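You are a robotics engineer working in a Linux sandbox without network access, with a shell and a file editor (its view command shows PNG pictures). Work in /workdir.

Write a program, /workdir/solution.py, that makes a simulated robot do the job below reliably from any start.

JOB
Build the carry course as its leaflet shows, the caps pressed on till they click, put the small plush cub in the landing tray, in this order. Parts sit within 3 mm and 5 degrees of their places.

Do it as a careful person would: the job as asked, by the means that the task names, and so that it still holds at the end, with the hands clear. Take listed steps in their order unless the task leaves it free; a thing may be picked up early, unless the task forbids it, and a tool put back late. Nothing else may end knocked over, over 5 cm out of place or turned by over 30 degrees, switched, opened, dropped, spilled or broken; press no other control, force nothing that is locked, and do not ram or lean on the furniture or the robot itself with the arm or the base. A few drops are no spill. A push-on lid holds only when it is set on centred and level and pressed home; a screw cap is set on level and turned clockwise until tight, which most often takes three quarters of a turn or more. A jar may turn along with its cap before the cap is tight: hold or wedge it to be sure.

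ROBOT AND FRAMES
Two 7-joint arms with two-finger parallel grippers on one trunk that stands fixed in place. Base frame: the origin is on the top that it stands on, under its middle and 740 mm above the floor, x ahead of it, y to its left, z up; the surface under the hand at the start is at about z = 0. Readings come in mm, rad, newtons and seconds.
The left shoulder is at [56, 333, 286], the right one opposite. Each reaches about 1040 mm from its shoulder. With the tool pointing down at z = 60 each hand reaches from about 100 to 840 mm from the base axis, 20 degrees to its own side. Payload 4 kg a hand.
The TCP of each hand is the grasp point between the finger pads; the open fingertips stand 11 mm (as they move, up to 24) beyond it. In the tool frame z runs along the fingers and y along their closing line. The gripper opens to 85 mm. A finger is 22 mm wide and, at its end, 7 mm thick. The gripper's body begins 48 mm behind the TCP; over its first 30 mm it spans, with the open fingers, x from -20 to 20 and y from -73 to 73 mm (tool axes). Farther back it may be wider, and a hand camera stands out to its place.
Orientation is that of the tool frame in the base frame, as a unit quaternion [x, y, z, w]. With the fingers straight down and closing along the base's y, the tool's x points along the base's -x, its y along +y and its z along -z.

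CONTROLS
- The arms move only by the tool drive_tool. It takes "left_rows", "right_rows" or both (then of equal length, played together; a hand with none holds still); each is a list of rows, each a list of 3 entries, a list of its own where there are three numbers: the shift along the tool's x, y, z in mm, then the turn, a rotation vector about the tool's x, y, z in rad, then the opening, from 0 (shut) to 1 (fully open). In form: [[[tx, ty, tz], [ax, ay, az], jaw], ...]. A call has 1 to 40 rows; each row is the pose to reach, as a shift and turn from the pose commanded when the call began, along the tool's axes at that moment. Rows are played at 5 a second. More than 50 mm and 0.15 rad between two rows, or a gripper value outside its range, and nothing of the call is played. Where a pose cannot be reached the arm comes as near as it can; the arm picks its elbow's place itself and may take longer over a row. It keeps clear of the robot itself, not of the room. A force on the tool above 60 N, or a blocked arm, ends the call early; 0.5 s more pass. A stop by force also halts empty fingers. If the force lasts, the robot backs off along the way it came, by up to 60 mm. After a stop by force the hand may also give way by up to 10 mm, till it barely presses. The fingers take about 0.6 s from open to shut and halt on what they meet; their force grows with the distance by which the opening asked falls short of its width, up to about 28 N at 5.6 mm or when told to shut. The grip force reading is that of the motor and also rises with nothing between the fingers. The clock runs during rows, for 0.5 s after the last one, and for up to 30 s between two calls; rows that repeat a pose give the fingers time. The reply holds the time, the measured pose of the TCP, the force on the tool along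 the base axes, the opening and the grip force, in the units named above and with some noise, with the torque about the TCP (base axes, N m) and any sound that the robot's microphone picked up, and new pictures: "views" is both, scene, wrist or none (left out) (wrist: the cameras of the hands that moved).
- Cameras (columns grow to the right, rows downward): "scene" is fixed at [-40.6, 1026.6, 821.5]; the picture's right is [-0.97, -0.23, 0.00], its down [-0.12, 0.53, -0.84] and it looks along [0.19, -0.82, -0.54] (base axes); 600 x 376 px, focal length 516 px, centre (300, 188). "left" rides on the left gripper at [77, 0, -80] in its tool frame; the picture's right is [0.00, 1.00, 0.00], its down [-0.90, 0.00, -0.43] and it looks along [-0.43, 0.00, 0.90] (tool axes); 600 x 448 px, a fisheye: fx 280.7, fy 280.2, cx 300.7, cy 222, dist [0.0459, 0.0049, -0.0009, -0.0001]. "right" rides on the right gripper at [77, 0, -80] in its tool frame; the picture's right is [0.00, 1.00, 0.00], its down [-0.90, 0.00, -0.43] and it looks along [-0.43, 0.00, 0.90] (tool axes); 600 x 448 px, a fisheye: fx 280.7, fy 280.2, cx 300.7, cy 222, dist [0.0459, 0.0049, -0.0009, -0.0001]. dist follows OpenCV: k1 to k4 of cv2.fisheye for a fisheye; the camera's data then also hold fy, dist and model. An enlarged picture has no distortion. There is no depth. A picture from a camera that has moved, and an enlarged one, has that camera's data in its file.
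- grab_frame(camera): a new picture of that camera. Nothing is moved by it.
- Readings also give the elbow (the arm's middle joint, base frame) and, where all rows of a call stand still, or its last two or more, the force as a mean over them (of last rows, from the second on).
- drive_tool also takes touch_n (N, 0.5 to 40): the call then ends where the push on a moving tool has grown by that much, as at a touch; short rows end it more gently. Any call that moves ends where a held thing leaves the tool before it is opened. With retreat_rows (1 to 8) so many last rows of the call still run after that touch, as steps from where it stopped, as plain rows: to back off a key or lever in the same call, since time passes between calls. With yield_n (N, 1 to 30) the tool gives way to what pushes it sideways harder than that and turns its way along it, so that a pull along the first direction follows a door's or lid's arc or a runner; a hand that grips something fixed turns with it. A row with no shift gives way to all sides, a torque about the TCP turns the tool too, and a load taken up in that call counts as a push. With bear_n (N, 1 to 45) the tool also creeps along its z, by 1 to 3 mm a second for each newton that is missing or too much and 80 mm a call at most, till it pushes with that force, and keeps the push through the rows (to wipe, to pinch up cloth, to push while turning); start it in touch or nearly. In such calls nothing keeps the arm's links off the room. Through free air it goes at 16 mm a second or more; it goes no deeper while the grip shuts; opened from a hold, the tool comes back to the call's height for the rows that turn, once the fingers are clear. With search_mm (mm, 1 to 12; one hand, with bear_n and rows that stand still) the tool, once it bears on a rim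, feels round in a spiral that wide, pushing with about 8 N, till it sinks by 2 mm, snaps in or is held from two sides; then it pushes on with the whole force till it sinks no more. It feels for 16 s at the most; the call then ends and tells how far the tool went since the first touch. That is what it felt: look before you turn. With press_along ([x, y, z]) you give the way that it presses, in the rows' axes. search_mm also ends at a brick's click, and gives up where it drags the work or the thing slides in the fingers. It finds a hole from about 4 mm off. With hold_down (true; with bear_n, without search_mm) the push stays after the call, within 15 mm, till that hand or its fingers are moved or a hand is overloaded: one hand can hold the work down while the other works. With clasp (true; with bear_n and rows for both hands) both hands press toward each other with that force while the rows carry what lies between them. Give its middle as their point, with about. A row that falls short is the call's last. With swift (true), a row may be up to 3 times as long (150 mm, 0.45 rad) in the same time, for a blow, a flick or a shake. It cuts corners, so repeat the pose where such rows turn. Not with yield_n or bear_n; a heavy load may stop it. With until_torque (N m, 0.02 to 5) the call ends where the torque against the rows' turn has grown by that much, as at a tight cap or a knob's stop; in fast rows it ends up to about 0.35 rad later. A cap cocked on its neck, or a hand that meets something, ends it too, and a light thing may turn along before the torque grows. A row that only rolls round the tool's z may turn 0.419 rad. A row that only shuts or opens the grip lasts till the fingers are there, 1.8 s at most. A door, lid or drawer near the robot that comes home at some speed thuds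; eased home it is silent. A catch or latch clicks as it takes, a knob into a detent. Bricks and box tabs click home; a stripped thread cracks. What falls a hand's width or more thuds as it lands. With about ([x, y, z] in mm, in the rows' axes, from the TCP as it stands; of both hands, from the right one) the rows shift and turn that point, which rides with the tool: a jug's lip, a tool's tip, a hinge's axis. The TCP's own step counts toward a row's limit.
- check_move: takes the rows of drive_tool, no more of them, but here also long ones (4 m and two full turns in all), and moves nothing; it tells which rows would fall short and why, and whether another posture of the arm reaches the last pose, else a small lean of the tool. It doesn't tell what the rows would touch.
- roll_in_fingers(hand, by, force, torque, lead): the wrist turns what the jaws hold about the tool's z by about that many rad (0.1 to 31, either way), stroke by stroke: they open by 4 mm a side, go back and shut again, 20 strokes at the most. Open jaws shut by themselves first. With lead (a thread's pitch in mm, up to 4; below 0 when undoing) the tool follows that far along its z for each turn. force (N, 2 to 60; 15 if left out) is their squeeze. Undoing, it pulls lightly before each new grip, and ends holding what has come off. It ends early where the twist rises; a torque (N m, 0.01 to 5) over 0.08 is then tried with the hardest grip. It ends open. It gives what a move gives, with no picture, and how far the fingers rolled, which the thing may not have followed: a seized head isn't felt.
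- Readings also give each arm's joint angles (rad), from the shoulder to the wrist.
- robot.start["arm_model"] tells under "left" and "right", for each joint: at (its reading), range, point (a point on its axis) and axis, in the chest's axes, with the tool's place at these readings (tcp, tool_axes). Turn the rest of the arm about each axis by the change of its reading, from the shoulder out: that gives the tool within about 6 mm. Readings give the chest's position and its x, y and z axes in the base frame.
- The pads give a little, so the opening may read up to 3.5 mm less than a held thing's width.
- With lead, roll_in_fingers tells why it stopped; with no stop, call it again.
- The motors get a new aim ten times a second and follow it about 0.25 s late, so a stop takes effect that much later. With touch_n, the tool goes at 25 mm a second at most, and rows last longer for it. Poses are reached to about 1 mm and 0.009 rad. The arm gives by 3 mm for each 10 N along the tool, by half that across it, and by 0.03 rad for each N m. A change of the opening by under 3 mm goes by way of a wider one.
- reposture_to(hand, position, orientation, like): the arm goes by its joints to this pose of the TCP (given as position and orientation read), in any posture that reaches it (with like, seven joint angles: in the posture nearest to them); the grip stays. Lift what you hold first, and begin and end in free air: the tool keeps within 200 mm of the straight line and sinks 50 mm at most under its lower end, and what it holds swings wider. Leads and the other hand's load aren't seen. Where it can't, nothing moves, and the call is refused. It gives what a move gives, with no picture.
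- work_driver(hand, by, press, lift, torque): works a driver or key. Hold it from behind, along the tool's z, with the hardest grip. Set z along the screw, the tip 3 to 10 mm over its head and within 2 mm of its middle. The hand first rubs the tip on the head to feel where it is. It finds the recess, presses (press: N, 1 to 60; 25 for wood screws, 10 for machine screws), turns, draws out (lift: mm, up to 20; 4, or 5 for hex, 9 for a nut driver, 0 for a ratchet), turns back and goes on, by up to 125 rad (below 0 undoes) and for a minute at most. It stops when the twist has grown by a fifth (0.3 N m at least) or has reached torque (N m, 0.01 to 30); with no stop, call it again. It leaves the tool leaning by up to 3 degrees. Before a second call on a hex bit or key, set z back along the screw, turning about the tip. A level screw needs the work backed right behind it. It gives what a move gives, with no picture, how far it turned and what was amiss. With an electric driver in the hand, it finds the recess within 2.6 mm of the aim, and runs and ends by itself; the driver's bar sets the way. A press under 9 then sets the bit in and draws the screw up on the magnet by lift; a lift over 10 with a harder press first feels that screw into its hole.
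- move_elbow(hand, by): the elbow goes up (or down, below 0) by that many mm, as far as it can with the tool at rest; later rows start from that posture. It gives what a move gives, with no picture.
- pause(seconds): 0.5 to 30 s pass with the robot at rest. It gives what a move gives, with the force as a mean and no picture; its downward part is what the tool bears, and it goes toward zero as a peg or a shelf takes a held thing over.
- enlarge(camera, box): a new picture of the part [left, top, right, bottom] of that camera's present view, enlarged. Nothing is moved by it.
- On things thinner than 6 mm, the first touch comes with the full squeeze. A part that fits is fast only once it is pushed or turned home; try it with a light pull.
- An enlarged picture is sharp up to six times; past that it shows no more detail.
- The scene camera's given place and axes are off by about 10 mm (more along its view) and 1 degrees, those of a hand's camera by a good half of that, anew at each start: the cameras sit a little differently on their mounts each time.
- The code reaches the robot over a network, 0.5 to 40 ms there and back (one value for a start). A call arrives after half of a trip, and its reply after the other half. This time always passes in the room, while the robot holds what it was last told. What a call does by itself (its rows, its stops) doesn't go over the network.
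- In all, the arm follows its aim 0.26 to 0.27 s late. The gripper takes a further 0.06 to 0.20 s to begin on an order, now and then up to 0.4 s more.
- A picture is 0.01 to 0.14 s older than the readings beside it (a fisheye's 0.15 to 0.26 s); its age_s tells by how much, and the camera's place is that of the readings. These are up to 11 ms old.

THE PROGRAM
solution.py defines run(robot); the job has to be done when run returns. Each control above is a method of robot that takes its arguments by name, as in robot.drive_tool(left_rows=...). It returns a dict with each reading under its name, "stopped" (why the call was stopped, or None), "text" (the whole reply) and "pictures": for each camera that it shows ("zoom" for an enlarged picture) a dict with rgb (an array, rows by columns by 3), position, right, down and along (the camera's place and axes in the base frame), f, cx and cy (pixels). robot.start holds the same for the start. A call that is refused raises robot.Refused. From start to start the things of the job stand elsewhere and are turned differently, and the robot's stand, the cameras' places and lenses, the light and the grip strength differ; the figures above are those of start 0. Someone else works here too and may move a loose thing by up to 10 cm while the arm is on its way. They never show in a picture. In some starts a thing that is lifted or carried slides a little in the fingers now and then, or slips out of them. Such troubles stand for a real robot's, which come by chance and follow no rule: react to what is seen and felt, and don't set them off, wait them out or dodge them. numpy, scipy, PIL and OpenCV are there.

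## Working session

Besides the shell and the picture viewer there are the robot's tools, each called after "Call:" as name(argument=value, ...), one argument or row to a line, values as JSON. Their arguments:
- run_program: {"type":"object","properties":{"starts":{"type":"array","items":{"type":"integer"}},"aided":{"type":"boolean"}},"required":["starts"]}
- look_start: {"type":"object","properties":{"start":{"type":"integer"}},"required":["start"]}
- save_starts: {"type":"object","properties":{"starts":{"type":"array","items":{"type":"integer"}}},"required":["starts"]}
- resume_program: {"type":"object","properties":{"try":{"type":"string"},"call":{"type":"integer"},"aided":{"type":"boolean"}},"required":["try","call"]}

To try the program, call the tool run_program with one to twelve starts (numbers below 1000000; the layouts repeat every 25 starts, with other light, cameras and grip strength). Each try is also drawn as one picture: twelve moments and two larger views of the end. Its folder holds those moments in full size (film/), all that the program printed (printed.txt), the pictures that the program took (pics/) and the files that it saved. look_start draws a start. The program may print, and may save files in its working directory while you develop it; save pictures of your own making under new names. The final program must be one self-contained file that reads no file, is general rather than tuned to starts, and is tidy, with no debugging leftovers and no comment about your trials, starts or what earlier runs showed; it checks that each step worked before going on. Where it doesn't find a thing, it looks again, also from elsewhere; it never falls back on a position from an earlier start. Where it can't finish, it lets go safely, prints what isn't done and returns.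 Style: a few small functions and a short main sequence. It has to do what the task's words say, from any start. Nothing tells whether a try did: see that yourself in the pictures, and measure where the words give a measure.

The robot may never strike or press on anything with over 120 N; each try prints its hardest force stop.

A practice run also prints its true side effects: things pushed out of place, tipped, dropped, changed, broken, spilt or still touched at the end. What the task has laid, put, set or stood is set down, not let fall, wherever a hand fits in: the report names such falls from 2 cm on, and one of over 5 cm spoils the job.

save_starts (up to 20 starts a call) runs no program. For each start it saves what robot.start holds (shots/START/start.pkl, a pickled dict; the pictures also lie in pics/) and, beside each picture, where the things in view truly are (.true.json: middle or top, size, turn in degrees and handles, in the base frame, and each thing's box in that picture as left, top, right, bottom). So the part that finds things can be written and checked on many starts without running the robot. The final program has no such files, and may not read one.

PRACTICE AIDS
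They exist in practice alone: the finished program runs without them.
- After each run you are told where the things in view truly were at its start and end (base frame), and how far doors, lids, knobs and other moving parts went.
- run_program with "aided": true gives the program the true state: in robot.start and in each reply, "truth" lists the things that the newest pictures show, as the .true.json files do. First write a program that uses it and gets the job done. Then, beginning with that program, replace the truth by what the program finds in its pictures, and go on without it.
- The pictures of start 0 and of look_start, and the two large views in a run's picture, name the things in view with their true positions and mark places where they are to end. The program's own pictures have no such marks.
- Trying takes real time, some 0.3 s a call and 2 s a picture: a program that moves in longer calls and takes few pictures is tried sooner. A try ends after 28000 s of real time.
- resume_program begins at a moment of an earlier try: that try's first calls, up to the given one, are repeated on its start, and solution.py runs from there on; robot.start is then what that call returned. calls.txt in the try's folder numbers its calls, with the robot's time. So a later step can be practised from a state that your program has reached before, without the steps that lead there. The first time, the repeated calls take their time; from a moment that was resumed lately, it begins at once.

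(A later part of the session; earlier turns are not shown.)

```bash
cd /workdir; cat dev/p3_vision.py
```

```text
# ---------------------------------------------------------------------------- seeing

CELL = 3
PLAN = np.dstack(np.meshgrid(np.arange(-201, 700, CELL), np.arange(-651, 652, CELL), indexing="ij"))
TABLE_COLOUR = np.array([135, 150, 160], np.float32)
HUES = {    # middle and half range of the hue in degrees, least and most saturation
    "red": (2, 12, 0.35, 2), "orange": (22, 6.5, 0.45, 2), "wood": (34, 5.5, 0.35, 2),
    "yellow": (51, 11, 0.28, 2), "green": (125, 30, 0.3, 2), "blue": (217, 15, 0.55, 2),
    "table": (205, 35, 0.07, 0.35)}
GREYS = {"white": (-0.04, 110), "steel": (-0.11, 60)}      # least warmth and least brightness
# How far a guess may be off, along and about three axes.
FLAT = (30, 30, 0, 0, 0, 0.3)
LOOSE = (30, 30, 10, 0.2, 0.2, 0.3)
LENS = (6, 6, 6, 0.012, 0.012, 0.012, 0.003)


def likeness(rgb, colour):
    """How much each colour looks like the named one, from 0 to 1."""
    def above(value, limit, soft):
        return np.clip(0.5 + (value - limit) / soft, 0, 1)

    if colour == "striped":
        return np.maximum(likeness(rgb, "red"), likeness(rgb, "white"))
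    hue, saturation, value = cv2.split(cv2.cvtColor(np.nan_to_num(rgb), cv2.COLOR_RGB2HSV))
    if colour == "dark":
        return above(95, value, 40) * above(0.5, saturation, 0.2) * np.isfinite(rgb[..., 0])
    if colour in GREYS:
        warmth = np.nan_to_num(rgb[..., 0] - rgb[..., 2]) / (value + 1)
        return (above(0.28, saturation, 0.1) * above(warmth, GREYS[colour][0], 0.06)
                * above(value, GREYS[colour][1], 30))
    middle, spread, least, most = HUES[colour]
    return (above(spread, abs((hue - middle + 180) % 360 - 180), 4) * above(value, 35, 20)
            * above(saturation, least, least / 2) * above(most, saturation, 0.1))


class Camera:
    """What is learnt of a hand camera: its colour cast, and how it truly sits and magnifies."""

    def __init__(self):
        self.gain = np.ones(3, np.float32)
        self.error = np.zeros(7)


class View:
    """One picture of a hand camera."""

    def __init__(self, picture, camera, given=None):
        self.data, self.camera, self.given = picture, camera, given
        if given is None:
            axes = np.array([picture[axis] for axis in ("right", "down", "along")]).T
            self.given = frame(picture["position"], Rotation.from_matrix(axes).as_rotvec())
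        self.rgb = cv2.GaussianBlur(picture["rgb"].astype(np.float32), (0, 0), 0.8)

    def eye(self):
        return self.given @ frame(self.camera.error[:3], self.camera.error[3:6])

    def project(self, points):
        data, seen = self.data, apply(inv(self.eye()), points)
        if "dist" in data:
            aside = np.hypot(seen[..., 0], seen[..., 1]) + 1e-9
            angle = np.arctan2(aside, seen[..., 2])
            scale = angle * np.polyval([*data["dist"][::-1], 1], np.minimum(angle, 1.3) ** 2) / aside
        else:
            scale = 1 / np.maximum(seen[..., 2], 1e-3)
        focal = np.array([data["f"], data.get("fy", data["f"])]) * (1 + self.camera.error[6])
        return seen[..., :2] * scale[..., None] * focal + (data["cx"], data["cy"])

    def colours(self, pixels):
        """The colours at a table of pixel places; nan outside the picture."""
        found = cv2.remap(self.rgb, pixels.astype(np.float32), None, cv2.INTER_LINEAR,
                          borderValue=(np.nan,) * 3)
        if "dist" in self.data:
            found[norm(pixels - (self.data["cx"], self.data["cy"]), axis=-1) > 310] = np.nan
        return found * self.camera.gain

    def in_sight(self, points):
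        """The share of the points that lie in the picture and are not hidden by the hand."""
        return np.isfinite(self.colours(self.project(points)[None])).mean()

    def blank(self, cloud):
        """Leave out what a convex thing covers."""
        cv2.fillConvexPoly(self.rgb, cv2.convexHull(self.project(cloud).astype(np.int32)), (np.nan,) * 3)

    def plan(self, height, screens=()):
        """The picture as a map of the level plane at that height, without what the screens hide."""
        plan = self.colours(self.project(np.dstack([PLAN, np.full(PLAN.shape[:2], height)])))
        eye = self.eye()[:3, 3]
        for pose, half, radius in screens:
            rays = apply(pose, block(*np.outer(half + radius, (-1, 1)))) - eye
            shade = eye[:2] + rays[:, :2] * (eye[2] - height) / np.maximum(-rays[:, 2:], 30)
            cells = (shade - PLAN[0, 0])[:, ::-1] / CELL
            cv2.fillConvexPoly(plan, cv2.convexHull(cells.astype(np.int32)), (np.nan,) * 3)
        return plan

    def balance(self):
        """Take the camera's colour cast from the table top."""
        rgb = self.plan(0)[(abs(PLAN - (250, 0)) < (200, 430)).all(-1)]
        grey = rgb[(rgb.max(1) > 50) & (rgb.min(1) > 0.6 * rgb.max(1))]
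        self.camera.gain = self.camera.gain * TABLE_COLOUR / np.median(grey, axis=0)


def stencil(patches, yaw):
    """Weights that add up a turned pattern of patches, one table for each colour."""
    size = int(max(np.hypot(abs(x) + a, abs(y) + b) for _, x, y, a, b, _ in patches) / CELL) + 1
    cells = np.dstack(np.mgrid[-size:size + 1, -size:size + 1]) * CELL @ level(yaw=yaw)[:2, :2]
    tables = {}
    for colour, x, y, length, width, weight in patches:
        cover = np.clip(((length, width) - abs(cells - (x, y))) / CELL + 0.5, 0, 1).prod(-1)
        tables[colour] = tables.get(colour, 0) + weight * cover / cover.sum()
    return tables


def matches(view, kind, floor=0, screens=(), near=None):
    """Level poses at which the kind's pattern shows in the view, the best first."""
    plan = view.plan(floor + kind.patch_height, screens)
    maps = {colour: likeness(plan, colour) for colour in {patch[0] for patch in kind.patches}}
    scores = np.array([sum(cv2.filter2D(maps[colour], -1, table, borderType=cv2.BORDER_CONSTANT)
                           for colour, table in stencil(kind.patches, yaw).items()) for yaw in kind.yaws])
    best = scores.max(0)
    if near is not None:
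        best[norm(PLAN - near[:2, 3], axis=-1) > 30] = 0
    for _ in range(6):
        cell = np.unravel_index(best.argmax(), best.shape)
        if best[cell] < (kind.score if near is None else 0.5):
            return
        yield level(*PLAN[cell], floor, kind.yaws[scores[:, cell[0], cell[1]].argmax()])
        best[norm(PLAN - PLAN[cell], axis=-1) < (20 if kind is CAP else 45)] = 0


def outline(cloud, eye):
    """Points on a convex cloud's outline as seen from eye, and the outline's direction at each."""
    towards = Rotation.align_vectors([(0, 0, 1)], [cloud.mean(0) - eye])[0]
    rays = towards.apply(cloud - eye)
    flat = 1000 * rays[:, :2] / np.maximum(rays[:, 2:], 1)
    corners = cloud[cv2.convexHull(flat.astype(np.float32), returnPoints=False).ravel()]
    sides = np.roll(corners, -1, axis=0) - corners
    lengths = norm(sides, axis=1)
    ends = np.cumsum(lengths)
    along = np.linspace(0, ends[-1], int(np.clip(ends[-1] / 1.5, 24, 160)) + 2)[1:-1]
    side = np.searchsorted(ends, along)
    ways = sides[side] / lengths[side, None]
    return corners[side] + ways * (along - ends[side] + lengths[side])[:, None], ways


def edges(view, cloud, colour, pose, reach):
    """Look up to reach mm across a shape's outline for its edge.

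    Gives rows of: the point on the shape (3), the edge's pixel (2), the outward direction (2)
    and whether an edge was found. Points outside the picture are left out.
    """
    eye = apply(inv(pose), view.eye()[:3, 3])
    points, ways = outline(cloud, eye)
    pixels = view.project(apply(pose, points))
    along = view.project(apply(pose, points + 0.1 * ways)) - pixels
    outward = along[:, ::-1] * (1, -1) / (norm(along, axis=1, keepdims=True) + 1e-9)
    span = int(np.clip(reach * view.data["f"] / norm(cloud.mean(0) - eye), 2, 60))
    steps = np.arange(-span - 3, span + 4)
    rgb = view.colours(pixels[:, None] + steps[:, None] * outward[:, None])
    change = np.nan_to_num(norm(rgb[:, 2:] - rgb[:, :-2], axis=2))
    before, middle, after = change[:, 1:-3], change[:, 2:-2], change[:, 3:-1]
    strength = middle * (middle >= before) * (middle >= after)
    if colour:
        inside = likeness(rgb, colour)
        strength *= inside[:, :-6] - inside[:, 6:] > 0.4
    rows = np.arange(len(points))
    best = (np.sqrt(strength) / (1 + (steps[3:-3] / span) ** 2)).argmax(1)
    a, b, c = before[rows, best], middle[rows, best], after[rows, best]
    across = best - span + np.clip((c - a) / (2 * (2 * b - a - c) + 1e-6), -0.5, 0.5)
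    found = np.c_[points, pixels + across[:, None] * outward, outward, strength[rows, best] > 5]
    return found[np.isfinite(rgb[:, span + 3, 0])]


def fit(views, kind, guess, slack, pivot=None, reach=8):
    """Move a guessed pose till the kind's shapes lie on the edges in the views.

    slack tells how far the guess may be off along and about the pivot's axes; seven more values
    let the camera's error be learnt too. Gives the pose and the share of outline that was found.
    """
    camera, pivot = views[0].camera, level(*kind.points(guess).mean(0)) if pivot is None else pivot
    scales, first_error = np.r_[slack, np.zeros(13 - len(slack))], camera.error
    basis = np.diag(scales)[scales > 0]

    def state(x):
        change = x @ basis
        camera.error = first_error + change[6:]
        return pivot @ frame(change[:3], change[3:6]) @ inv(pivot) @ guess

    def misfit(x):
        pose = state(x)
        return np.concatenate([((view.project(apply(pose, e[:, :3])) - e[:, 3:5]) * e[:, 5:7]).sum(1)
                               for view, e in zip(views, seen)])

    x = np.zeros(len(basis))
    for reach in np.geomspace(reach, 0.8, 5):
        seen = [np.vstack([edges(view, *shape, state(x), reach) for shape in kind.shapes]) for view in views]
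        found = np.concatenate([e[:, 7] for e in seen])
        zoom = np.concatenate([np.full(len(e), view.data["f"] / apart(view.eye(), guess))
                               for view, e in zip(views, seen)])
        spread = np.maximum(0.35 * reach * zoom, 0.6)
        for _ in range(3):
            miss = misfit(x)
            slopes = np.array([misfit(x + 1e-3 * unit) - miss for unit in np.eye(len(x))]) / 1e-3
            weights = found / (spread ** 2 + miss ** 2) / 4
            x -= np.linalg.solve(slopes * weights @ slopes.T + np.eye(len(x)), slopes * weights @ miss + x)
    share = (found * (abs(misfit(x)) < np.maximum(0.5 * zoom, 1))).sum() / max(len(found), 30) / kind.shows
    pose = state(x)
    if kind.alike is ROUND:     # its turn about its own axis does not show
        pose[:3, :3] = Rotation.align_vectors([pose[:3, 2]], [guess[:3, 2]])[0].as_matrix() @ guess[:3, :3]
    return pose, share


def best_fit(views, kind, guesses, slack, pivot=None, reach=8):
    """The best of several fits: pose, share and the guess it came from. The first guess is favoured."""
    fits = [(*fit(views, kind, guess, slack, pivot, reach), guess) for guess in guesses]
    return max(fits, key=lambda found: found[1] + 0.04 * (found is fits[0]))
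```

```bash
cd /workdir; cat dev/p4_arm.py dev/p5_scene.py
```

```text
# ---------------------------------------------------------------------------- moving

MARGIN = 22         # room that the hand keeps on its way


class Arm:
    """One arm with its hand, its camera and what it holds."""

    def __init__(self, robot, side):
        self.robot, self.side, self.camera = robot, side, Camera()
        self.sign = 1 if side == "left" else -1
        self.shoulder = np.array([60, 330 * self.sign, 286])
        self.opening, self.board = WIDE_OPEN, None
        self.held = self.grip = None        # the kind of thing in the hand, and the tool's pose on it
        self.heard = ""                     # since the fingers last moved
        self.read(robot.start)
        self.aim = self.pose
        self.sample = robot.start["pictures"][side]
        self.mount = inv(self.pose) @ View(self.sample, self.camera).given

    def read(self, reply):
        turn = Rotation.from_quat(reply[f"{self.side}_orientation"]).as_rotvec()
        self.pose = frame(reply[f"{self.side}_position"], turn)
        self.gap, self.squeeze = reply[f"{self.side}_finger_gap"], reply[f"{self.side}_grasp_force"]
        self.heard += str(reply.get("heard", ""))
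        self.roll = self.sign * reply[f"{self.side}_joint angles"][6]

    def rows(self, poses):
        rows, last = [], np.zeros(3)
        for pose in poses:
            shift, turn = offset(self.aim, pose)
            if norm(turn - last) > np.pi:
                turn *= 1 - 2 * np.pi / norm(turn)
            rows.append([shift.tolist(), turn.tolist(), self.opening / WIDE_OPEN])
            last = turn
        return {f"{self.side}_rows": rows}

    def can_follow(self, poses):
        picked = np.unique(np.linspace(0, len(poses) - 1, 40).round().astype(int))
        try:
            text = self.robot.check_move(**self.rows([poses[i] for i in picked]))["text"]
        except self.robot.Refused as refusal:
            note("check refused", refusal)  #D
            return False
        if "fall short" in text: note("check", text)  #D
        return "fall short" not in text

    def drive(self, poses, **touch):
        """Go through the poses. With touch_n a touch may end the move; tells whether one did."""
        for first in range(0, len(poses), 18):
            some = poses[first:first + 18]
            reply = self.robot.drive_tool(**self.rows(some), **touch)
            self.read(reply)
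            short = reply["stopped"] or apart(self.pose, some[-1]) > 12
            self.aim = self.pose if short else some[-1]
            if self.held and (self.gap < 1.2 or self.squeeze < 1):
                name, self.held = self.held.name, None
                raise Trouble(f"the {name} is not in the fingers")
            if short and touch:
                return True
            if short:
                raise Trouble(f"the {self.side} arm did not get through")
        return False

    def move(self, pose, step=20, **touch):
        return self.drive(between(self.aim, pose, step), **touch)

    def settle(self, pose):
        """Move to a pose, and make up for what the arm falls short by."""
        if self.move(pose, 5, touch_n=6):
            return
        for _ in range(3):
            miss = pose[:2, 3] - self.pose[:2, 3]
            if norm(miss) < 0.8:
                break
            self.drive([level(*0.6 * miss) @ self.aim] * 2)

    def set_opening(self, opening):
        self.held, self.heard, self.opening = None, "", min(opening, WIDE_OPEN)
        try:
            self.drive([self.aim])
        except Trouble:     # a slip may be reported a call late
            self.drive([self.aim])

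    def look(self, points=None):
        """A picture taken at rest: the whole view, or enlarged round the points."""
        self.drive([self.aim] * 3)
        if points is None:
            picture = self.robot.grab_frame(camera=self.side)["pictures"][self.side]
        else:
            pixels = View(self.sample, self.camera, self.pose @ self.mount).project(points)
            low, high = pixels.min(0), pixels.max(0)
            half = np.clip((high - low).max() / 2 + 20, 55, 200)
            middle = np.clip((low + high) / 2, half, np.array(self.sample["rgb"].shape[1::-1]) - half)
            box = [int(value) for value in (*(middle - half), *(middle + half))]
            picture = self.robot.enlarge(camera=self.side, box=box)["pictures"]["zoom"]
        view = View(picture, self.camera)
        for cloud in hand_shapes(self.gap):
            view.blank(apply(self.pose, cloud))
        return view

    def balls(self):
        """The hand and its load as balls in the tool frame."""
        return loaded_balls(self.held, self.grip) if self.held else hand_balls(self.opening)

    def azimuth(self, pose):
        """The direction from the shoulder; behind the column it is counted round the outer side."""
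        x, y, _ = pose[:3, 3] - self.shoulder
        return wrapped(np.arctan2(y, x) - self.sign * 0.8) + self.sign * 0.8

    def roll_at(self, pose):
        """The last joint's angle at that pose with the elbow up, mirrored for the right arm."""
        return wrapped(np.pi + self.azimuth(backed(pose, 310)) - heading(pose))

    def slack(self, poses):
        """How far the poses keep from the near and the far end of the arm's reach."""
        stretch = norm(np.array(poses)[:, :3] @ (0, 0, -310, 1) - self.shoulder, axis=1)
        return min(stretch.min() - 250, 722 - stretch.max())

    def swing(self, start, end, roll):
        """Poses round the arm's column from start to end, turning the way that the wrist can."""
        ends = np.array([(norm(pose[:2, 3] - self.shoulder[:2]), self.azimuth(pose), pose[2, 3])
                         for pose in (start, end)])
        change = ends[1] - ends[0]
        yaw = roll + change[1] - wrapped(roll + change[1] - heading(end) + heading(start))
        rest = offset(start, level(yaw=-yaw) @ end)[1]
        count = int(max(norm(change * (1, ends[:, 0].max(), 1)) / 40, (abs(yaw) + norm(rest)) / 0.13)) + 1
        poses = []
        for share in np.arange(1, count + 1) / count:
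            radius, azimuth, height = ends[0] + share * change
            poses.append(level(yaw=share * yaw) @ start @ frame(turn=share * rest))
            poses[-1][:3, 3] = (self.shoulder[0] + radius * np.cos(azimuth),
                                self.shoulder[1] + radius * np.sin(azimuth), height)
        return poses

    def routes(self, start, end, roll, balls, solids):
        """Clear ways up from start, round the column and down to end; the lowest first."""
        solids = solids + [CLUTTER]
        ends = room([start, end], balls, solids).min(1)
        for height in (0, *range(int(min(start[2, 3], end[2, 3])) + 35, 420, 35)):
            first, last = (raised(pose, max(0, height - pose[2, 3])) for pose in (start, end))
            route = between(start, first) + self.swing(first, last, roll) + between(last, end)
            away = norm(np.array(route)[:, None, :2, 3] - (start[:2, 3], end[:2, 3]), axis=2)
            needed = np.minimum((ends + 0.25 * away).min(1) - 3, MARGIN)
            if self.slack(route) > 0 and (room(route, balls, solids).min(1) > needed).all():
                yield route

    def travel(self, end, solids):
        """Go to a pose by a clear way; the last stretch is felt for."""
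        for route in islice(self.routes(self.aim, end, self.roll, self.balls(), solids), 4):
            if self.can_follow(route):
                self.drive(route[:-1])
                if self.drive(route[-1:], touch_n=8):
                    raise Trouble(f"the {self.side} hand met something on its way")
                return
        raise Trouble(f"the {self.side} arm finds no clear way")

    def go_high(self, pose, solids):
        """Rise above everything and go to a high pose, with the elbow up."""
        if apart(self.pose, pose) < 5:
            return
        self.aim = self.pose
        if self.aim[2, 3] < pose[2, 3] - 15:
            rise = between(self.aim, raised(self.aim, pose[2, 3] - self.aim[2, 3]))
            if not self.can_follow(rise):
                with suppress(Trouble):
                    self.travel(pose, solids)
            with suppress(Trouble):
                self.move(raised(self.aim, pose[2, 3] - self.aim[2, 3]), 40)
        self.set_opening(WIDE_OPEN)
        like = [-self.sign * self.azimuth(pose), 0.2, 0, 1.6, 0, 1.3, self.sign * self.roll_at(pose)]
        self.read(self.robot.reposture_to(hand=self.side, position=pose[:3, 3].tolist(), like=like,
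                                          orientation=Rotation.from_matrix(pose[:3, :3]).as_quat().tolist()))
        self.aim = pose


# ---------------------------------------------------------------------------- finding things

# High places to look from: side, x, y and heading. The first of each side is its usual one.
LOOKOUTS = [("left", 400, 150, np.pi), ("right", 400, -150, np.pi), ("right", 300, -430, np.pi),
            ("left", 250, 130, np.pi), ("left", 330, 450, np.pi), ("right", 200, 60, 2.5),
            ("left", 60, 640, -1.9), ("left", 480, 330, np.pi), ("right", 480, -330, np.pi)]
HIGH = 350


def thorough_fit(views, kind, guesses, slack):
    """The best fit from the guesses; while it is poor, it is tried again from poses round about."""
    pose, share, _ = best_fit(views, kind, guesses, slack)
    for _ in range(2):
        others = [other for other in (pose @ mixup for mixup in kind.mixups)
                  if slack is LOOSE or np.allclose(other[2], pose[2])]
        if others and share < 0.75:
            pose, share, _ = best_fit(views, kind, others, slack, reach=4)
    return pose, share


def locate(arm, kind, guesses):
    """Just how a thing lies, from two high views and some guesses; None if it is not there."""
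    points, start = np.vstack([kind.points(guess) for guess in guesses]), arm.aim
    views = [arm.look(points)]
    first, share, _ = best_fit(views, kind, guesses, LOOSE)
    note("  first", kind.name, guesses[0], first, share)  #D
    if share < 0.3 or views[0].in_sight(kind.points(first)) < 0.7:
        return None
    arm.move(level(-80, 80 * arm.sign) @ start, 40)
    views.append(arm.look(points))
    arm.move(start, 40)
    ray = views[0].eye()[:3, 3] - first[:3, 3]
    nearer = [level(*ray / ray[2] * rise) @ first for rise in (-14, 0, 14, 28)]
    propped, share = thorough_fit(views, kind, guesses + nearer, LOOSE)
    resting, resting_share = thorough_fit(views, kind, guesses, FLAT)
    note("located", kind.name, propped, share, resting, resting_share)  #D
    if resting_share > kind.sure and (resting_share > 0.78 * share
                                      or abs(kind.points(propped) - kind.points(resting)).max() < 6):
        return resting
    return propped if share > kind.sure else None


class Bench:
    """The two arms, and the things that they have seen on the table."""

    def __init__(self, robot):
        self.arms = {side: Arm(robot, side) for side in ("right", "left")}
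        self.things = []

    def waiting(self, kind):
        return [thing for thing in self.things if thing.kind is kind and not thing.seated]

    def all_known(self, kind):
        return sum(thing.kind is kind for thing in self.things) == kind.count

    def record(self, kind, pose):
        """Take a thing into the list, in place of the nearest one known or else the one seen longest ago."""
        known = self.waiting(kind)
        same = [thing for thing in known if apart(thing.pose, pose) < 18]
        if same or self.all_known(kind):
            self.things.remove((same + known)[0])
        self.things.append(Thing(kind, pose))
        return self.things[-1]

    def solids(self, without=None):
        return [TABLE] + ROBOT_SOLIDS + [s for thing in self.things if thing is not without for s in thing.solids()]

    def park(self, arm):
        arm.go_high(downward(290, 480 * arm.sign, HIGH, np.pi), self.solids())

    def go_to(self, side, x, y, yaw):
        for arm in self.arms.values():
            if arm.side != side:
                self.park(arm)
        self.arms[side].go_high(downward(x, y, HIGH, yaw), self.solids())
        return self.arms[side]

    def call(self, arm):
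        self.go_to(*next(lookout for lookout in LOOKOUTS if lookout[0] == arm.side))

    def floor(self, pose):
        """The height of what lies under a pose: the board or the table."""
        on_board = any((abs(apply(inv(board.pose), pose[:3, 3])[:2]) < (90, 210)).all()
                       for board in self.waiting(BOARD))
        return 16 * on_board

    def screens(self, kind):
        """What hides the table and could be taken for a thing of that kind."""
        tall = [thing for thing in self.things if thing.kind is LEAFLET or thing.seated and thing.kind is not TRAY]
        return ROBOT_SOLIDS + [solid for thing in tall if kind is not LEAFLET for solid in thing.solids()]

    def spots(self, view, kind):
        """Places on the table or the board at which a view seems to show a thing of that kind."""
        return (pose for floor in (0, 16) for pose in matches(view, kind, floor, self.screens(kind))
                if floor == (self.floor(pose) if kind.holds else 0) and apart(view.eye(), pose) < kind.sight)

    def notice(self, view, kind):
        """Bring the list of things of one kind up to date with a view."""
        missing = kind.count - sum(thing.kind is kind and thing.seated for thing in self.things)
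        fits = (fit([view], kind, spot, FLAT) if kind.shapes else (spot, 1) for spot in self.spots(view, kind))
        seen = [self.record(kind, pose) for pose, _ in islice((f for f in fits if f[1] > kind.sure), missing)]
        for thing in seen: note("sight", kind.name, thing.pose)  #D
        return seen

    def search(self, arm, view, kind, hints):
        """Look closely at each place where a thing of that kind may be, and give the first that is there."""
        if not (kind.shapes and kind.holds):
            return next(iter(self.notice(view, kind)), None)
        known = [[thing.pose] for thing in self.waiting(kind)[::-1]]
        spots = ([spot @ rest for rest in kind.rests] for spot in self.spots(view, kind))
        trusted = kind is not CAP and self.all_known(kind)
        for guesses in chain([[hint] for hint in hints], *((known, spots) if trusted else (spots, known))):
            pose = locate(arm, kind, guesses)
            if pose is not None and all(apart(pose, thing.pose) > 9 for thing in self.things if thing.seated):
                return self.record(kind, pose)
        return None

    def find(self, kind, side="left", hints=()):
        """Look from one high place after another till a thing of that kind is found."""
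        first = next(lookout for lookout in LOOKOUTS if lookout[0] == side)
        for lookout in sorted(LOOKOUTS, key=lambda lookout: lookout is not first):
            arm = self.go_to(*lookout)
            view = arm.look()
            view.balance()
            for other in (*BOOKS, BAR, CAP, TRAY, CUB) if kind.holds else ():
                self.notice(view, other)
            thing = self.search(arm, view, kind, hints)
            if thing:
                return thing
        raise Trouble(f"the {kind.name} was not found")


def calibrate(bench, arm):
    """Learn how the hand camera sits, and just where the board is, from four views of it."""
    bench.find(LEAFLET, arm.side)
    board = bench.find(BOARD, arm.side)
    bench.call(arm)
    views = [arm.look(BOARD.points(board.pose))]
    for along, height, turn in ((-110, 170, -1.5), (0, 100, 0), (70, 200, 1.5)):
        spot = board.pose @ level(y=along * arm.sign)
        arm.travel(downward(*spot[:2, 3], height, arm.azimuth(spot) + np.pi + turn * arm.sign), bench.solids())
        views.append(arm.look(apply(spot, block((-90, 90), (-90, 90), (16,)))))
    arm.board = board.pose
    for reach in (20, 8, 4):
        arm.board, share, _ = best_fit(views, BOARD, [arm.board], FLAT + LENS, reach=reach)
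    note("calibrated", arm.side, arm.board, share, (arm.camera.error * [1, 1, 1, 1e3, 1e3, 1e3, 1e3]), arm.camera.gain)  #D
    if share < 0.7:
        raise Trouble(f"the {arm.side} camera could not be calibrated on the board")
    board.pose = arm.board


# ---------------------------------------------------------------------------- choosing a grip

TILTS = np.radians([0] + [sense * tilt for tilt in (12, 24, 36, 46, 56, 70, 90) for sense in (-1, 1)])
LEANS = [(0, 0, 0), (0.3, 0, 0), (-0.3, 0, 0), (0, 0.3, 0), (0, -0.3, 0)]


def hover(kind, pose):
    """Where the hand waits before a grip and after it."""
    return backed(pose, 85 if kind in (POST, CUB) else 60)


def lifted(pose):
    return backed(raised(pose, 28), 32)


def above_seat(kind, pose):
    return raised(pose, kind.depth + kind.sag + 26)


@cache
def grips(kind):
    """Tool poses on a part, each with its opening and with how much less well it holds."""
    found = []
    for (x, y, yaw), tilt, (rank, tip) in product(kind.holds, TILTS, enumerate(kind.tip_heights)):
        grip = backed(downward(x, y, tip + 10 * np.cos(tilt) + 11 * abs(np.sin(tilt)), yaw, tilt), 14)
        aside = abs(y if kind is TRAY else x) * (1 if kind.alike is ROUND else 0.08)
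        if room([inv(grip)], kind.balls(level()), [PALM]).min() > 2:
            found += [(grip, opening, 3 * rank + 1.5 * narrow + aside) for narrow, opening in enumerate(kind.openings)]
    return found


def awkwardness(arm, kind, pose, opening, solids):
    """How tight a pose is for the hand, the arm's reach and its wrist; infinite if it can't be."""
    waiting, tilt = hover(kind, pose), np.arccos(np.clip(-pose[2, 2], -1, 1))
    if tilt > 0.87:
        return np.inf
    slack, roll = arm.slack([pose, waiting, raised(lifted(pose), 30)]), abs(arm.roll_at(pose))
    if slack < 0 or roll > 2.85:
        return np.inf
    poses = [pose, backed(pose, 15), backed(pose, 35), waiting, lifted(pose), raised(waiting, 70)]
    clear = room(poses, hand_balls(opening), solids).min(0)
    if clear.min() < 0.5:
        return np.inf
    return np.maximum(20 / (clear + 1) - 0.6, 0).sum() + 40 / (slack + 10) + 2 * max(roll - 1.8, 0) + 3 * tilt


def best_end(arm, kind, seats, grip, solids):
    """Of several poses for a held thing, the one that suits the hand best, with its cost."""
    costs = [awkwardness(arm, kind, seat @ grip, kind.release, solids) + 0.3 * abs(arm.roll_at(seat @ grip))
             for seat in seats]
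    return min(costs), seats[np.argmin(costs)]


def plans(arm, thing, seats, solids):
    """Ways for an arm to take a thing to one of the seats: (cost, grip, opening, seat), the best first."""
    kind, found = thing.kind, []
    picks = [(cost + awkwardness(arm, kind, thing.pose @ grip, opening, solids), grip, opening)
             for grip, opening, cost in grips(kind)]
    for cost, grip, opening in sorted((pick for pick in picks if pick[0] < np.inf), key=lambda pick: pick[0])[:60]:
        extra, end = best_end(arm, kind, seats, grip, solids)
        if extra < np.inf:
            found.append((cost + extra, grip, opening, end))
    return sorted(found, key=lambda plan: plan[0])


def choose(bench, thing, seat):
    """The best arm, grip, opening and seat pose for which the whole way is clear and in reach, if any."""
    kind, solids = thing.kind, bench.solids(without=thing)
    offers = {arm: plans(arm, thing, [arm.board @ seat @ level(yaw=yaw) for yaw in kind.alike], solids)
              for arm in bench.arms.values()}
    note("offers", [(a.side, len(o), round(float(o[0][0]), 1) if o else None) for a, o in offers.items()])  #D
    for arm in sorted((arm for arm in offers if offers[arm]),
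                      key=lambda arm: offers[arm][0][0] + 2 * (apart(arm.pose, thing.pose) > 600)):
        bench.call(arm)
        for cost, grip, opening, end in offers[arm][:30]:
            pose = thing.pose @ grip
            there = next(arm.routes(arm.aim, hover(kind, pose), arm.roll, hand_balls(opening), bench.solids()), None)
            carry = next(arm.routes(lifted(pose), above_seat(kind, end @ grip), arm.roll_at(pose),
                                    loaded_balls(kind, grip), solids), None)
            if there and carry and arm.can_follow(there + [pose] * 2 + carry + [end @ grip]):
                note("chosen", arm.side, cost, pose, end @ grip, opening)  #D
                return arm, grip, opening, end
            note("   no", cost, pose, bool(there), bool(carry))  #D
    return None


def ease(kind, pose, walls):
    """How much room a thing has there, above all for fingers that come from above."""
    poses = sorted((pose @ grip for grip, _, _ in grips(kind)), key=lambda pose: pose[2, 2])[:120]
    for_fingers = room(poses, hand_balls(kind.openings[0]), walls).min(1).max()
    return min(for_fingers, 15) + 0.4 * min(room([pose], kind.balls(level()), walls).min(), 40)


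def shoves(bench, thing):
    """Ways to push or drag a thing into the open with shut fingers: (cost, arm, first pose, last pose, dragged)."""
    kind, solids, balls = thing.kind, bench.solids(without=thing), thing.kind.balls(thing.pose)
    bottom, top = (balls[:, 2] - balls[:, 3]).min(), (balls[:, 2] + balls[:, 3]).max()
    walls = [(pose, half, radius) for pose, half, radius in solids if pose[2, 3] + half[2] + radius > bottom + 5]
    before = ease(kind, thing.pose, walls)
    shares = (0.3, 0.5, 0.73, 1) if top - bottom < 20 else (0.3, 0.5, 0.73) if top - bottom < 70 else ()
    for yaw, stroke in product(turns(15), (15, 30, 50)):
        way = [level(*distance * level(yaw=yaw)[:3, 0]) for distance in np.linspace(0, stroke, 6)]
        free, gain = room(way, balls, walls).min(1), ease(kind, way[-1] @ thing.pose, walls) - before
        if free.min() < min(free[0], 0) - 0.5 or gain < 2:
            continue
        for arm, share, sense, lean in product(bench.arms.values(), shares, (0, np.pi), LEANS):
            line = level(*balls.mean(0)[:2], bottom + share * (top - bottom), yaw)
            along, aside, _ = apply(inv(line), balls[:, :3]).T
            behind = -6 if share == 1 else (along - balls[:, 3])[abs(aside) < 12 + balls[:, 3]].min() - 16
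            first = line @ frame((behind, 0, 11 * norm(lean)), lean) @ downward(0, 0, 24, sense)
            last = level(*(stroke + 5) * line[:3, 0]) @ first
            tight = max(awkwardness(arm, kind, pose, 0, solids) for pose in (first, last))
            yield tight + 8 * share + 20 * norm(lean) - gain, arm, first, last, share == 1
```

```bash
cd /workdir; cat dev/p6_job.py; cat dev/dbg.py dev/ed.py dev/lg.sh dev/t1.py dev/x10.py
```

```text
# ---------------------------------------------------------------------------- the job

IN_FINGERS = (1, 0.3, 4, 0.02, 0.04, 0.01)      # how far a guess at a held part may be off, in the tool's axes
IN_SEAT = (2, 2, 2, 0.02, 0.02, 0.02)
NUDGES = [(0, 0)] * 3 + [(radius * np.cos(a), radius * np.sin(a)) for radius in (1.1, 2) for a in turns(72)]
STEPS = ([(POST, seat) for seat in POST_SEATS] + [(BAR, BAR_SEAT)] + [(CAP, seat) for seat in CAP_SEATS]
         + [(TRAY, TRAY_SEAT), (CUB, CUB_SEAT)])


def measure(arm, kind, guesses, slack, pivot=None):
    """A thing's pose from a close look, or None if it does not show where it is thought to be."""
    if kind is CUB:
        return next(matches(arm.look(), CUB, guesses[0][2, 3], near=guesses[0]), None)
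    pose, share, _ = best_fit([arm.look(kind.points(guesses[0]))], kind, guesses, slack, pivot)
    note("measure", kind.name, guesses[0], "->", pose, share)  #D
    return pose if share > 0.3 else None


def confirm(arm, thing, within):
    """Make sure that a thing still lies where it did, and note its place more exactly."""
    found = measure(arm, thing.kind, [thing.pose], FLAT)
    if found is None or apart(found, thing.pose) > within + 6 * (thing.kind is CUB):
        raise Trouble(f"the {thing.kind.name} is no longer where it was")
    thing.pose = found


def grasp(bench, arm, thing, grip, opening):
    """Go to a thing and close the fingers on it."""
    kind = thing.kind
    arm.set_opening(opening)
    arm.travel(hover(kind, thing.pose @ grip), bench.solids())
    confirm(arm, thing, 6)
    pose = thing.pose @ grip
    arm.settle(backed(hover(kind, pose), -15))
    arm.move(arm.aim @ level(z=apart(arm.pose, pose)), 4, touch_n=4)
    if apart(arm.pose, pose) > 5:
        raise Cramped(f"the fingers met something on their way to the {kind.name}")
    confirm(arm, thing, 3)
    arm.set_opening(kind.shut)
    arm.held, arm.grip = kind, inv(thing.pose) @ arm.pose
    aside = (inv(grip) @ arm.grip)[1, 3]
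    arm.grip = arm.grip @ level(y=-aside)
    note("gripped", arm.pose, arm.gap, arm.squeeze, aside)  #D
    bench.things.remove(thing)


def lift(arm):
    clear = raised(arm.aim, 28)
    arm.drive(between(arm.aim, clear, 6) + between(clear, lifted(arm.aim), 12))


def on_spigot(grip):
    return apply(grip, [(-11, 0, 24), (11, 0, 24)])[:, 2].min() > 104


def regauge(arm):
    """Measure how the held part sits in the fingers; it may have slid down or swung."""
    kind, pads = arm.held, arm.pose @ level(z=14)
    swings = (0,) if kind in (CAP, CUB) else (0, -0.2, 0.2, -0.4, 0.4)
    guesses = [pads @ frame(turn=(0, swing, 0)) @ level(z=-14) @ inv(arm.grip) @ level(z=-slide)
               for swing in swings for slide in range(0, kind.sag + 16, 5)]
    if kind is POST:
        guesses = [guess for guess in guesses if on_spigot(inv(guess) @ arm.pose) == (arm.gap < 12)] or guesses
    found = measure(arm, kind, guesses, IN_FINGERS, pads)
    if found is None:
        raise Trouble(f"the {kind.name} does not show in the fingers")
    arm.grip = inv(found) @ arm.pose


def insert(bench, arm, seat):
    """Lower the held part into its seat by touch; while it stays on the rim, measure and try again."""
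    kind = arm.held
    for nudge in NUDGES:
        regauge(arm)
        pose = level(*nudge) @ seat @ arm.grip
        if room([pose], hand_balls(kind.width), bench.solids()).min() < -3:
            break
        arm.settle(raised(pose, kind.depth + 3))
        note("entry", pose, arm.pose)  #D
        entered = raised(arm.aim, -8)
        arm.drive(between(arm.aim, entered, 1.5) + between(entered, raised(entered, -kind.depth - 12), 4), touch_n=6)
        if arm.pose[2, 3] < pose[2, 3] + kind.depth - 4 and press_home(arm, pose[2, 3]):
            return
        arm.move(raised(pose, kind.depth + 8), 8)
    raise Trouble(f"the {kind.name} does not go into its place")


def press_home(arm, height):
    """Push the held part on till it clicks or the hand is down at that height; tells whether it is."""
    if "snap" not in arm.heard and (arm.held is CAP or arm.pose[2, 3] > height + 1.5):
        arm.move(raised(arm.aim, height - arm.pose[2, 3] - 10), 2, touch_n=25 if arm.held is CAP else 12)
    return "snap" in arm.heard or arm.pose[2, 3] < height + 2.5


def lay_down(bench, arm, seat):
    """Lower the soft cub till the tray bears it."""
    arm.settle(raised(seat @ arm.grip, CUB.depth + 15))
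    arm.move(raised(seat @ arm.grip, -2), 5, touch_n=7)
    if apart(arm.pose, seat @ arm.grip) > 12:
        raise Trouble("the cub does not go down into the tray")


def place(bench, arm, seat):
    """Carry the held thing to its seat, put it in, let go and see that it sits there."""
    kind = arm.held
    if kind is not CUB and apart(arm.pose @ inv(arm.grip), seat) < 4:      # it has dropped in by itself
        press_home(arm, arm.pose[2, 3] - 2)
    else:
        lift(arm)
        arm.travel(above_seat(kind, seat @ arm.grip), bench.solids())
        (lay_down if kind is CUB else insert)(bench, arm, seat)
    arm.set_opening(kind.release)
    arm.move(hover(kind, arm.aim), 12)
    found = measure(arm, kind, [seat], IN_SEAT)
    note("seated", found)  #D
    middle = kind.solids[0][0]
    if found is None or apart(found @ middle, seat @ middle) > (20 if kind is CUB else 4):
        raise Trouble(f"the {kind.name} does not sit in its place")
    bench.things.append(Thing(kind, seat, seated=True))


def free_spots(bench, kind, near, rest=level()):
    """Poses in which a thing could rest on the table well away from all else, the nearest first."""
    board = bench.waiting(BOARD)[0]
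    spots = [board.pose @ level(x, y, 0, yaw) @ rest
             for x, y, yaw in product((-190, -140, -80, -20, 40), range(-360, 361, 60), turns(30))]
    clear = room(spots, kind.balls(level()), bench.solids()[1:]).min(1)
    return sorted((spot for spot, gap in zip(spots, clear) if gap > 35), key=lambda spot: apart(spot, near))


def let_go(bench, arm, spots=None):
    """Set down what the hand still holds, on a free spot if it gets there, and draw back; lists that spot."""
    used = []
    with suppress(Trouble):
        if arm.held:
            arm.move(raised(arm.aim, 40), 6)
            with suppress(Trouble):
                regauge(arm)
        if arm.held:
            used = spots or [*islice((spot for spot in free_spots(bench, arm.held, arm.pose) if best_end(
                arm, arm.held, [spot], arm.grip, bench.solids()[1:])[0] < 8), 1)]
        for spot in used:
            arm.travel(raised(spot @ arm.grip, 35 + arm.held.sag), bench.solids())
    with suppress(Trouble):
        if arm.held:
            arm.move(raised(arm.aim, -arm.aim[2, 3]), 3, touch_n=4)
    with suppress(Trouble):
        arm.set_opening(max(arm.opening, arm.gap + (40 if arm.held is CUB else 14)))
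        if arm.pose[2, 3] < HIGH - 100:
            arm.move(backed(arm.aim, 50), 12, touch_n=15)
    return used


def shift(bench, thing, seat):
    """Lay a thing that no hand can take to its seat on a spot from which one can; lists that spot."""
    kind, solids = thing.kind, bench.solids(without=thing)
    if any(plans(arm, thing, [thing.pose], solids) for arm in bench.arms.values()):
        rest = level() if thing.pose[2, 2] > 0.7 else lying(kind.solids[0][0][2, 3], kind.width / 2, 0)
        for spot in free_spots(bench, kind, thing.pose, rest)[:80]:
            plan = choose(bench, Thing(kind, spot), seat) and choose(bench, thing, inv(bench.waiting(BOARD)[0].pose) @ spot)
            if plan:
                arm, grip, opening, end = plan
                grasp(bench, arm, thing, grip, opening)
                lift(arm)
                return let_go(bench, arm, [end])
    return []


def shove(bench, thing):
    """Push or drag a thing slowly out of a corner in which the fingers cannot get round it."""
    ways = [way for way in shoves(bench, thing) if way[0] < np.inf]
    if not ways:
        raise Trouble(f"no hand can get at the {thing.kind.name}")
    _, arm, first, last, dragged = min(ways, key=lambda way: way[0])
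    note("shove", _, first, last, dragged)  #D
    bench.call(arm)
    arm.set_opening(0)
    arm.travel(backed(first, 60), bench.solids())
    confirm(arm, thing, 6)
    arm.settle(backed(first, 25))
    arm.move(backed(arm.aim, -25 - 6 * dragged), 3, touch_n=4)
    bench.things.remove(thing)
    last, left = arm.aim @ inv(first) @ last, np.inf
    if dragged:
        arm.move(last, 3, bear_n=5)
    else:
        while arm.move(last, 2, touch_n=35) and apart(arm.pose, last) < left - 0.5:     # while it gives way
            left = apart(arm.pose, last)
    arm.move(backed(arm.aim, 60), 10)


def install(bench, kind, seat):
    """Get one thing into its seat, beginning anew when something goes wrong."""
    hints, cramped = [], False
    for _ in range(10):
        thing = bench.find(kind, "right" if kind is TRAY else "left", hints)
        try:
            plan = None if cramped else choose(bench, thing, seat)
            if plan:
                arm, grip, opening, end = plan
                grasp(bench, arm, thing, grip, opening)
                hints = [end, thing.pose]
                return place(bench, arm, end)
            hints, cramped = [] if cramped else shift(bench, thing, seat), False
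            if not hints:
                shove(bench, thing)
        except Trouble as trouble:
            print(f"{trouble}; trying again")
            cramped = isinstance(trouble, Cramped)
            for arm in bench.arms.values():
                hints = let_go(bench, arm) + hints
    raise Trouble(f"the {kind.name} could not be put in its place")


def run(robot):
    robot = Spy(robot)  #D
    bench, done = Bench(robot), 0
    try:
        for arm in bench.arms.values():
            calibrate(bench, arm)
        holder = bench.find(HOLDER)
        bench.things += [Thing(POST, holder.pose @ hole) for hole in HOLDER_HOLES]
        for kind, seat in STEPS:
            install(bench, kind, seat)
            done += 1
        print("The course is built and the cub lies in the tray.")
    except (Trouble, robot.Refused) as trouble:
        print(f"Stopped: {trouble}. Not done:", ", ".join(kind.name for kind, _ in STEPS[done:]))
    for arm in bench.arms.values():
        with suppress(Trouble, robot.Refused):
            if arm.held:
                let_go(bench, arm)
            bench.park(arm)
def show(T): return f'({T[0,3]:.1f},{T[1,3]:.1f},{T[2,3]:.1f} y{np.degrees(heading(T)):.1f} t{np.degrees(np.arccos(np.clip(abs(T[2,2]),0,1))):.1f})'
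CALLS=[0,0.0,0]
def note(*a):
    print(f'[{CALLS[0]} {CALLS[1]:.0f}s]',*[show(x) if isinstance(x,np.ndarray) and x.shape==(4,4) else (np.round(np.array(x,float),2).tolist() if isinstance(x,(np.ndarray,float,np.floating)) else x) for x in a],file=LOG(),flush=True)
_LOG=[]
def LOG():
    import sys
    if not CALLS[0]: return sys.stdout
    if not _LOG: _LOG.append(open('log.txt','w'))
    return _LOG[0]
_print=print
def print(*a,**k):
    _print(*a,**k)
    if 'file' not in k and CALLS[0]: _print(f'[{CALLS[0]} {CALLS[1]:.0f}s] !!!!',*a,file=LOG(),flush=True)
class Spy:
    def __init__(s,r): s.r=r; s.start=r.start; s.Refused=r.Refused; s.old={}
    def __getattr__(s,name):
        def call(**kw):
            CALLS[0]+=1
            r=getattr(s.r,name)(**kw)
            CALLS[1]=r.get('time',CALLS[1])
            h=kw.get('hand') or ('left' if 'left_rows' in kw else 'right')
            if (name=='drive_tool' and (r['stopped'] or len(kw)>1 or r.get('heard'))):
                note('  ',name[:5],h,{k:v for k,v in kw.items() if k in('touch_n','bear_n','search_mm')},r[h+'_position'],'F',r[h+'_force'],'gap',r[h+'_finger_gap'],(r['stopped'] or '')[11:80],r.get('heard',''))
            return r
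        return call

import pickle as _pk
FITS=[];_PICS={}
_fit=fit; _best=best_fit
def _log(views,kind,**k):
    if all('dist' not in v.data for v in views) and CALLS[0]:
        for v in views:
            if not hasattr(v,'_p'): v._p={**v.data,'rgb':cv2.imencode('.jpg',v.data['rgb'],[1,95,cv2.IMWRITE_JPEG_SAMPLING_FACTOR,cv2.IMWRITE_JPEG_SAMPLING_FACTOR_444])[1],'blank':getattr(v,'_b',[])}
        FITS.append(dict(call=CALLS[0],kind=kind.name,pics=[v._p for v in views],gain=views[0].camera.gain,error=views[0].camera.error.copy(),**k))
        _pk.dump(FITS,open('fits.pkl','wb'))
def best_fit(views,kind,guesses,slack,pivot=None,reach=8):
    out=_best(views,kind,guesses,slack,pivot,reach)
    _log(views,kind,guesses=guesses,guess=out[2],slack=slack,pivot=pivot,reach=reach,out=out)
    return out
_blank=View.blank
def _bl(s,c): s._b=getattr(s,'_b',[])+[c]; _blank(s,c)
View.blank=_bl
def edit(f,*pairs):
    import glob
    f=glob.glob(f'/workdir/dev/{f}*.py')[0]
    s=open(f).read()
    for a,b in zip(pairs[::2],pairs[1::2]):
        assert s.count(a)==1,(s.count(a),a)
        s=s.replace(a,b)
    open(f,'w').write(s)
#!/bin/bash
# lg.sh RUN [pattern]: the notable lines of a run's logs
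for d in /workdir/runs/$1*; do echo "== $(basename $d)"; grep -E "${2:-!!!!|shove|thud|check}" $d/log.txt | cut -c1-${W:-170}; done
import sys,pickle,time,json; sys.path.insert(0,'dev')
exec(''.join(open(f'dev/{n}.py').read() for n in ('p1_geometry','p2_things','p3_vision','p4_arm','p5_scene','p6_job','dbg')))
np.set_printoptions(suppress=True,linewidth=200,precision=2)
from sheet import sheet
def draw(view,shapes,pose,reach=1):
    im=view.data['rgb'].copy(); m=np.isnan(view.rgb[...,0]); im[m]=im[m]//2+np.uint8([0,0,60])
    for s in shapes:
        e=edges(view,*s,pose,reach); uv=view.project(apply(pose,e[:,:3]))
        for u,r in zip(uv,e):
            ok=r[7] and norm(u-r[3:5])<max(1,0.5*view.data['f']/apart(view.eye(),pose))
            cv2.circle(im,tuple(np.round(u).astype(int)),1,(0,255,0) if ok else (255,0,255),-1)
    return im

from PIL import Image
import glob
def load(run,n,cam=None):
    d=glob.glob(f'/workdir/runs/{run}*')[0]
    f=glob.glob(f'{d}/pics/{n:03d}_*.json'); f=[x for x in f if 'true' not in x][0]
    j=json.load(open(f)); j=j.get('camera',j) if isinstance(j.get('camera'),dict) else j
    p={k:(np.array(v) if isinstance(v,list) else v) for k,v in j.items()}; p['rgb']=np.array(Image.open(f[:-4]+'png').convert('RGB'))
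    return View(p,cam or Camera())
KINDS={k.name:k for k in (BOARD,HOLDER,POST,BAR,CAP,TRAY)}
def mk(p,c):
    v=View({**p,'rgb':cv2.imdecode(p['rgb'],1)},c)
    for b in p.get('blank',[]): v.blank(b)
    return v
def fits(run):
    out=[]
    for d in sorted(glob.glob(f'/workdir/runs/{run}*/fits.pkl')):
        for e in pickle.load(open(d,'rb')):
            c=Camera(); c.gain=e['gain']; c.error=e['error'].copy(); e['cam']=c; e['run']=d.split('/')[-2]
            e['views']=lambda e=e,c=c:[mk(p,c) for p in e['pics']]
            out.append(e)
    return out
DROPS={'post':2}     # per kind: how many are dropped
PICK=[0,1]           # steps to run
_rng=[];_done={}
_travel=Arm.travel
_install=install
def install(bench,kind,seat):
    _done['now']=DROPS.get(kind.name,0)>0; DROPS[kind.name]=DROPS.get(kind.name,0)-1
    try: _install(bench,kind,seat)
    except Trouble as t: print('FAILED',t)
def travel(self,end,solids):
    if not (self.held and _done.get('now')): return _travel(self,end,solids)
    _done['now']=False
    if not _rng: _rng.append(np.random.default_rng(int(self.robot.start['pictures']['left']['rgb'].sum())))
    route=next(self.routes(self.aim,end,self.roll,self.balls(),solids))
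    k=int(_rng[0].integers(0,len(route)-1)); rows=self.rows((route+[route[-1]]*6)[:k+5])
    for row in rows[self.side+'_rows'][k:k+2]: row[2]=min((self.gap+(50 if self.held is CUB else 14))/85,1)
    rep=self.robot.drive_tool(**rows); self.read(rep); self.aim=self.pose
    note('DROPPED',self.held.name,route[k]@inv(self.grip),rep.get('heard'))
    self.drive([self.aim]*2)
    return _travel(self,end,solids)
Arm.travel=travel
STEPS=[STEPS[i] for i in PICK]
```

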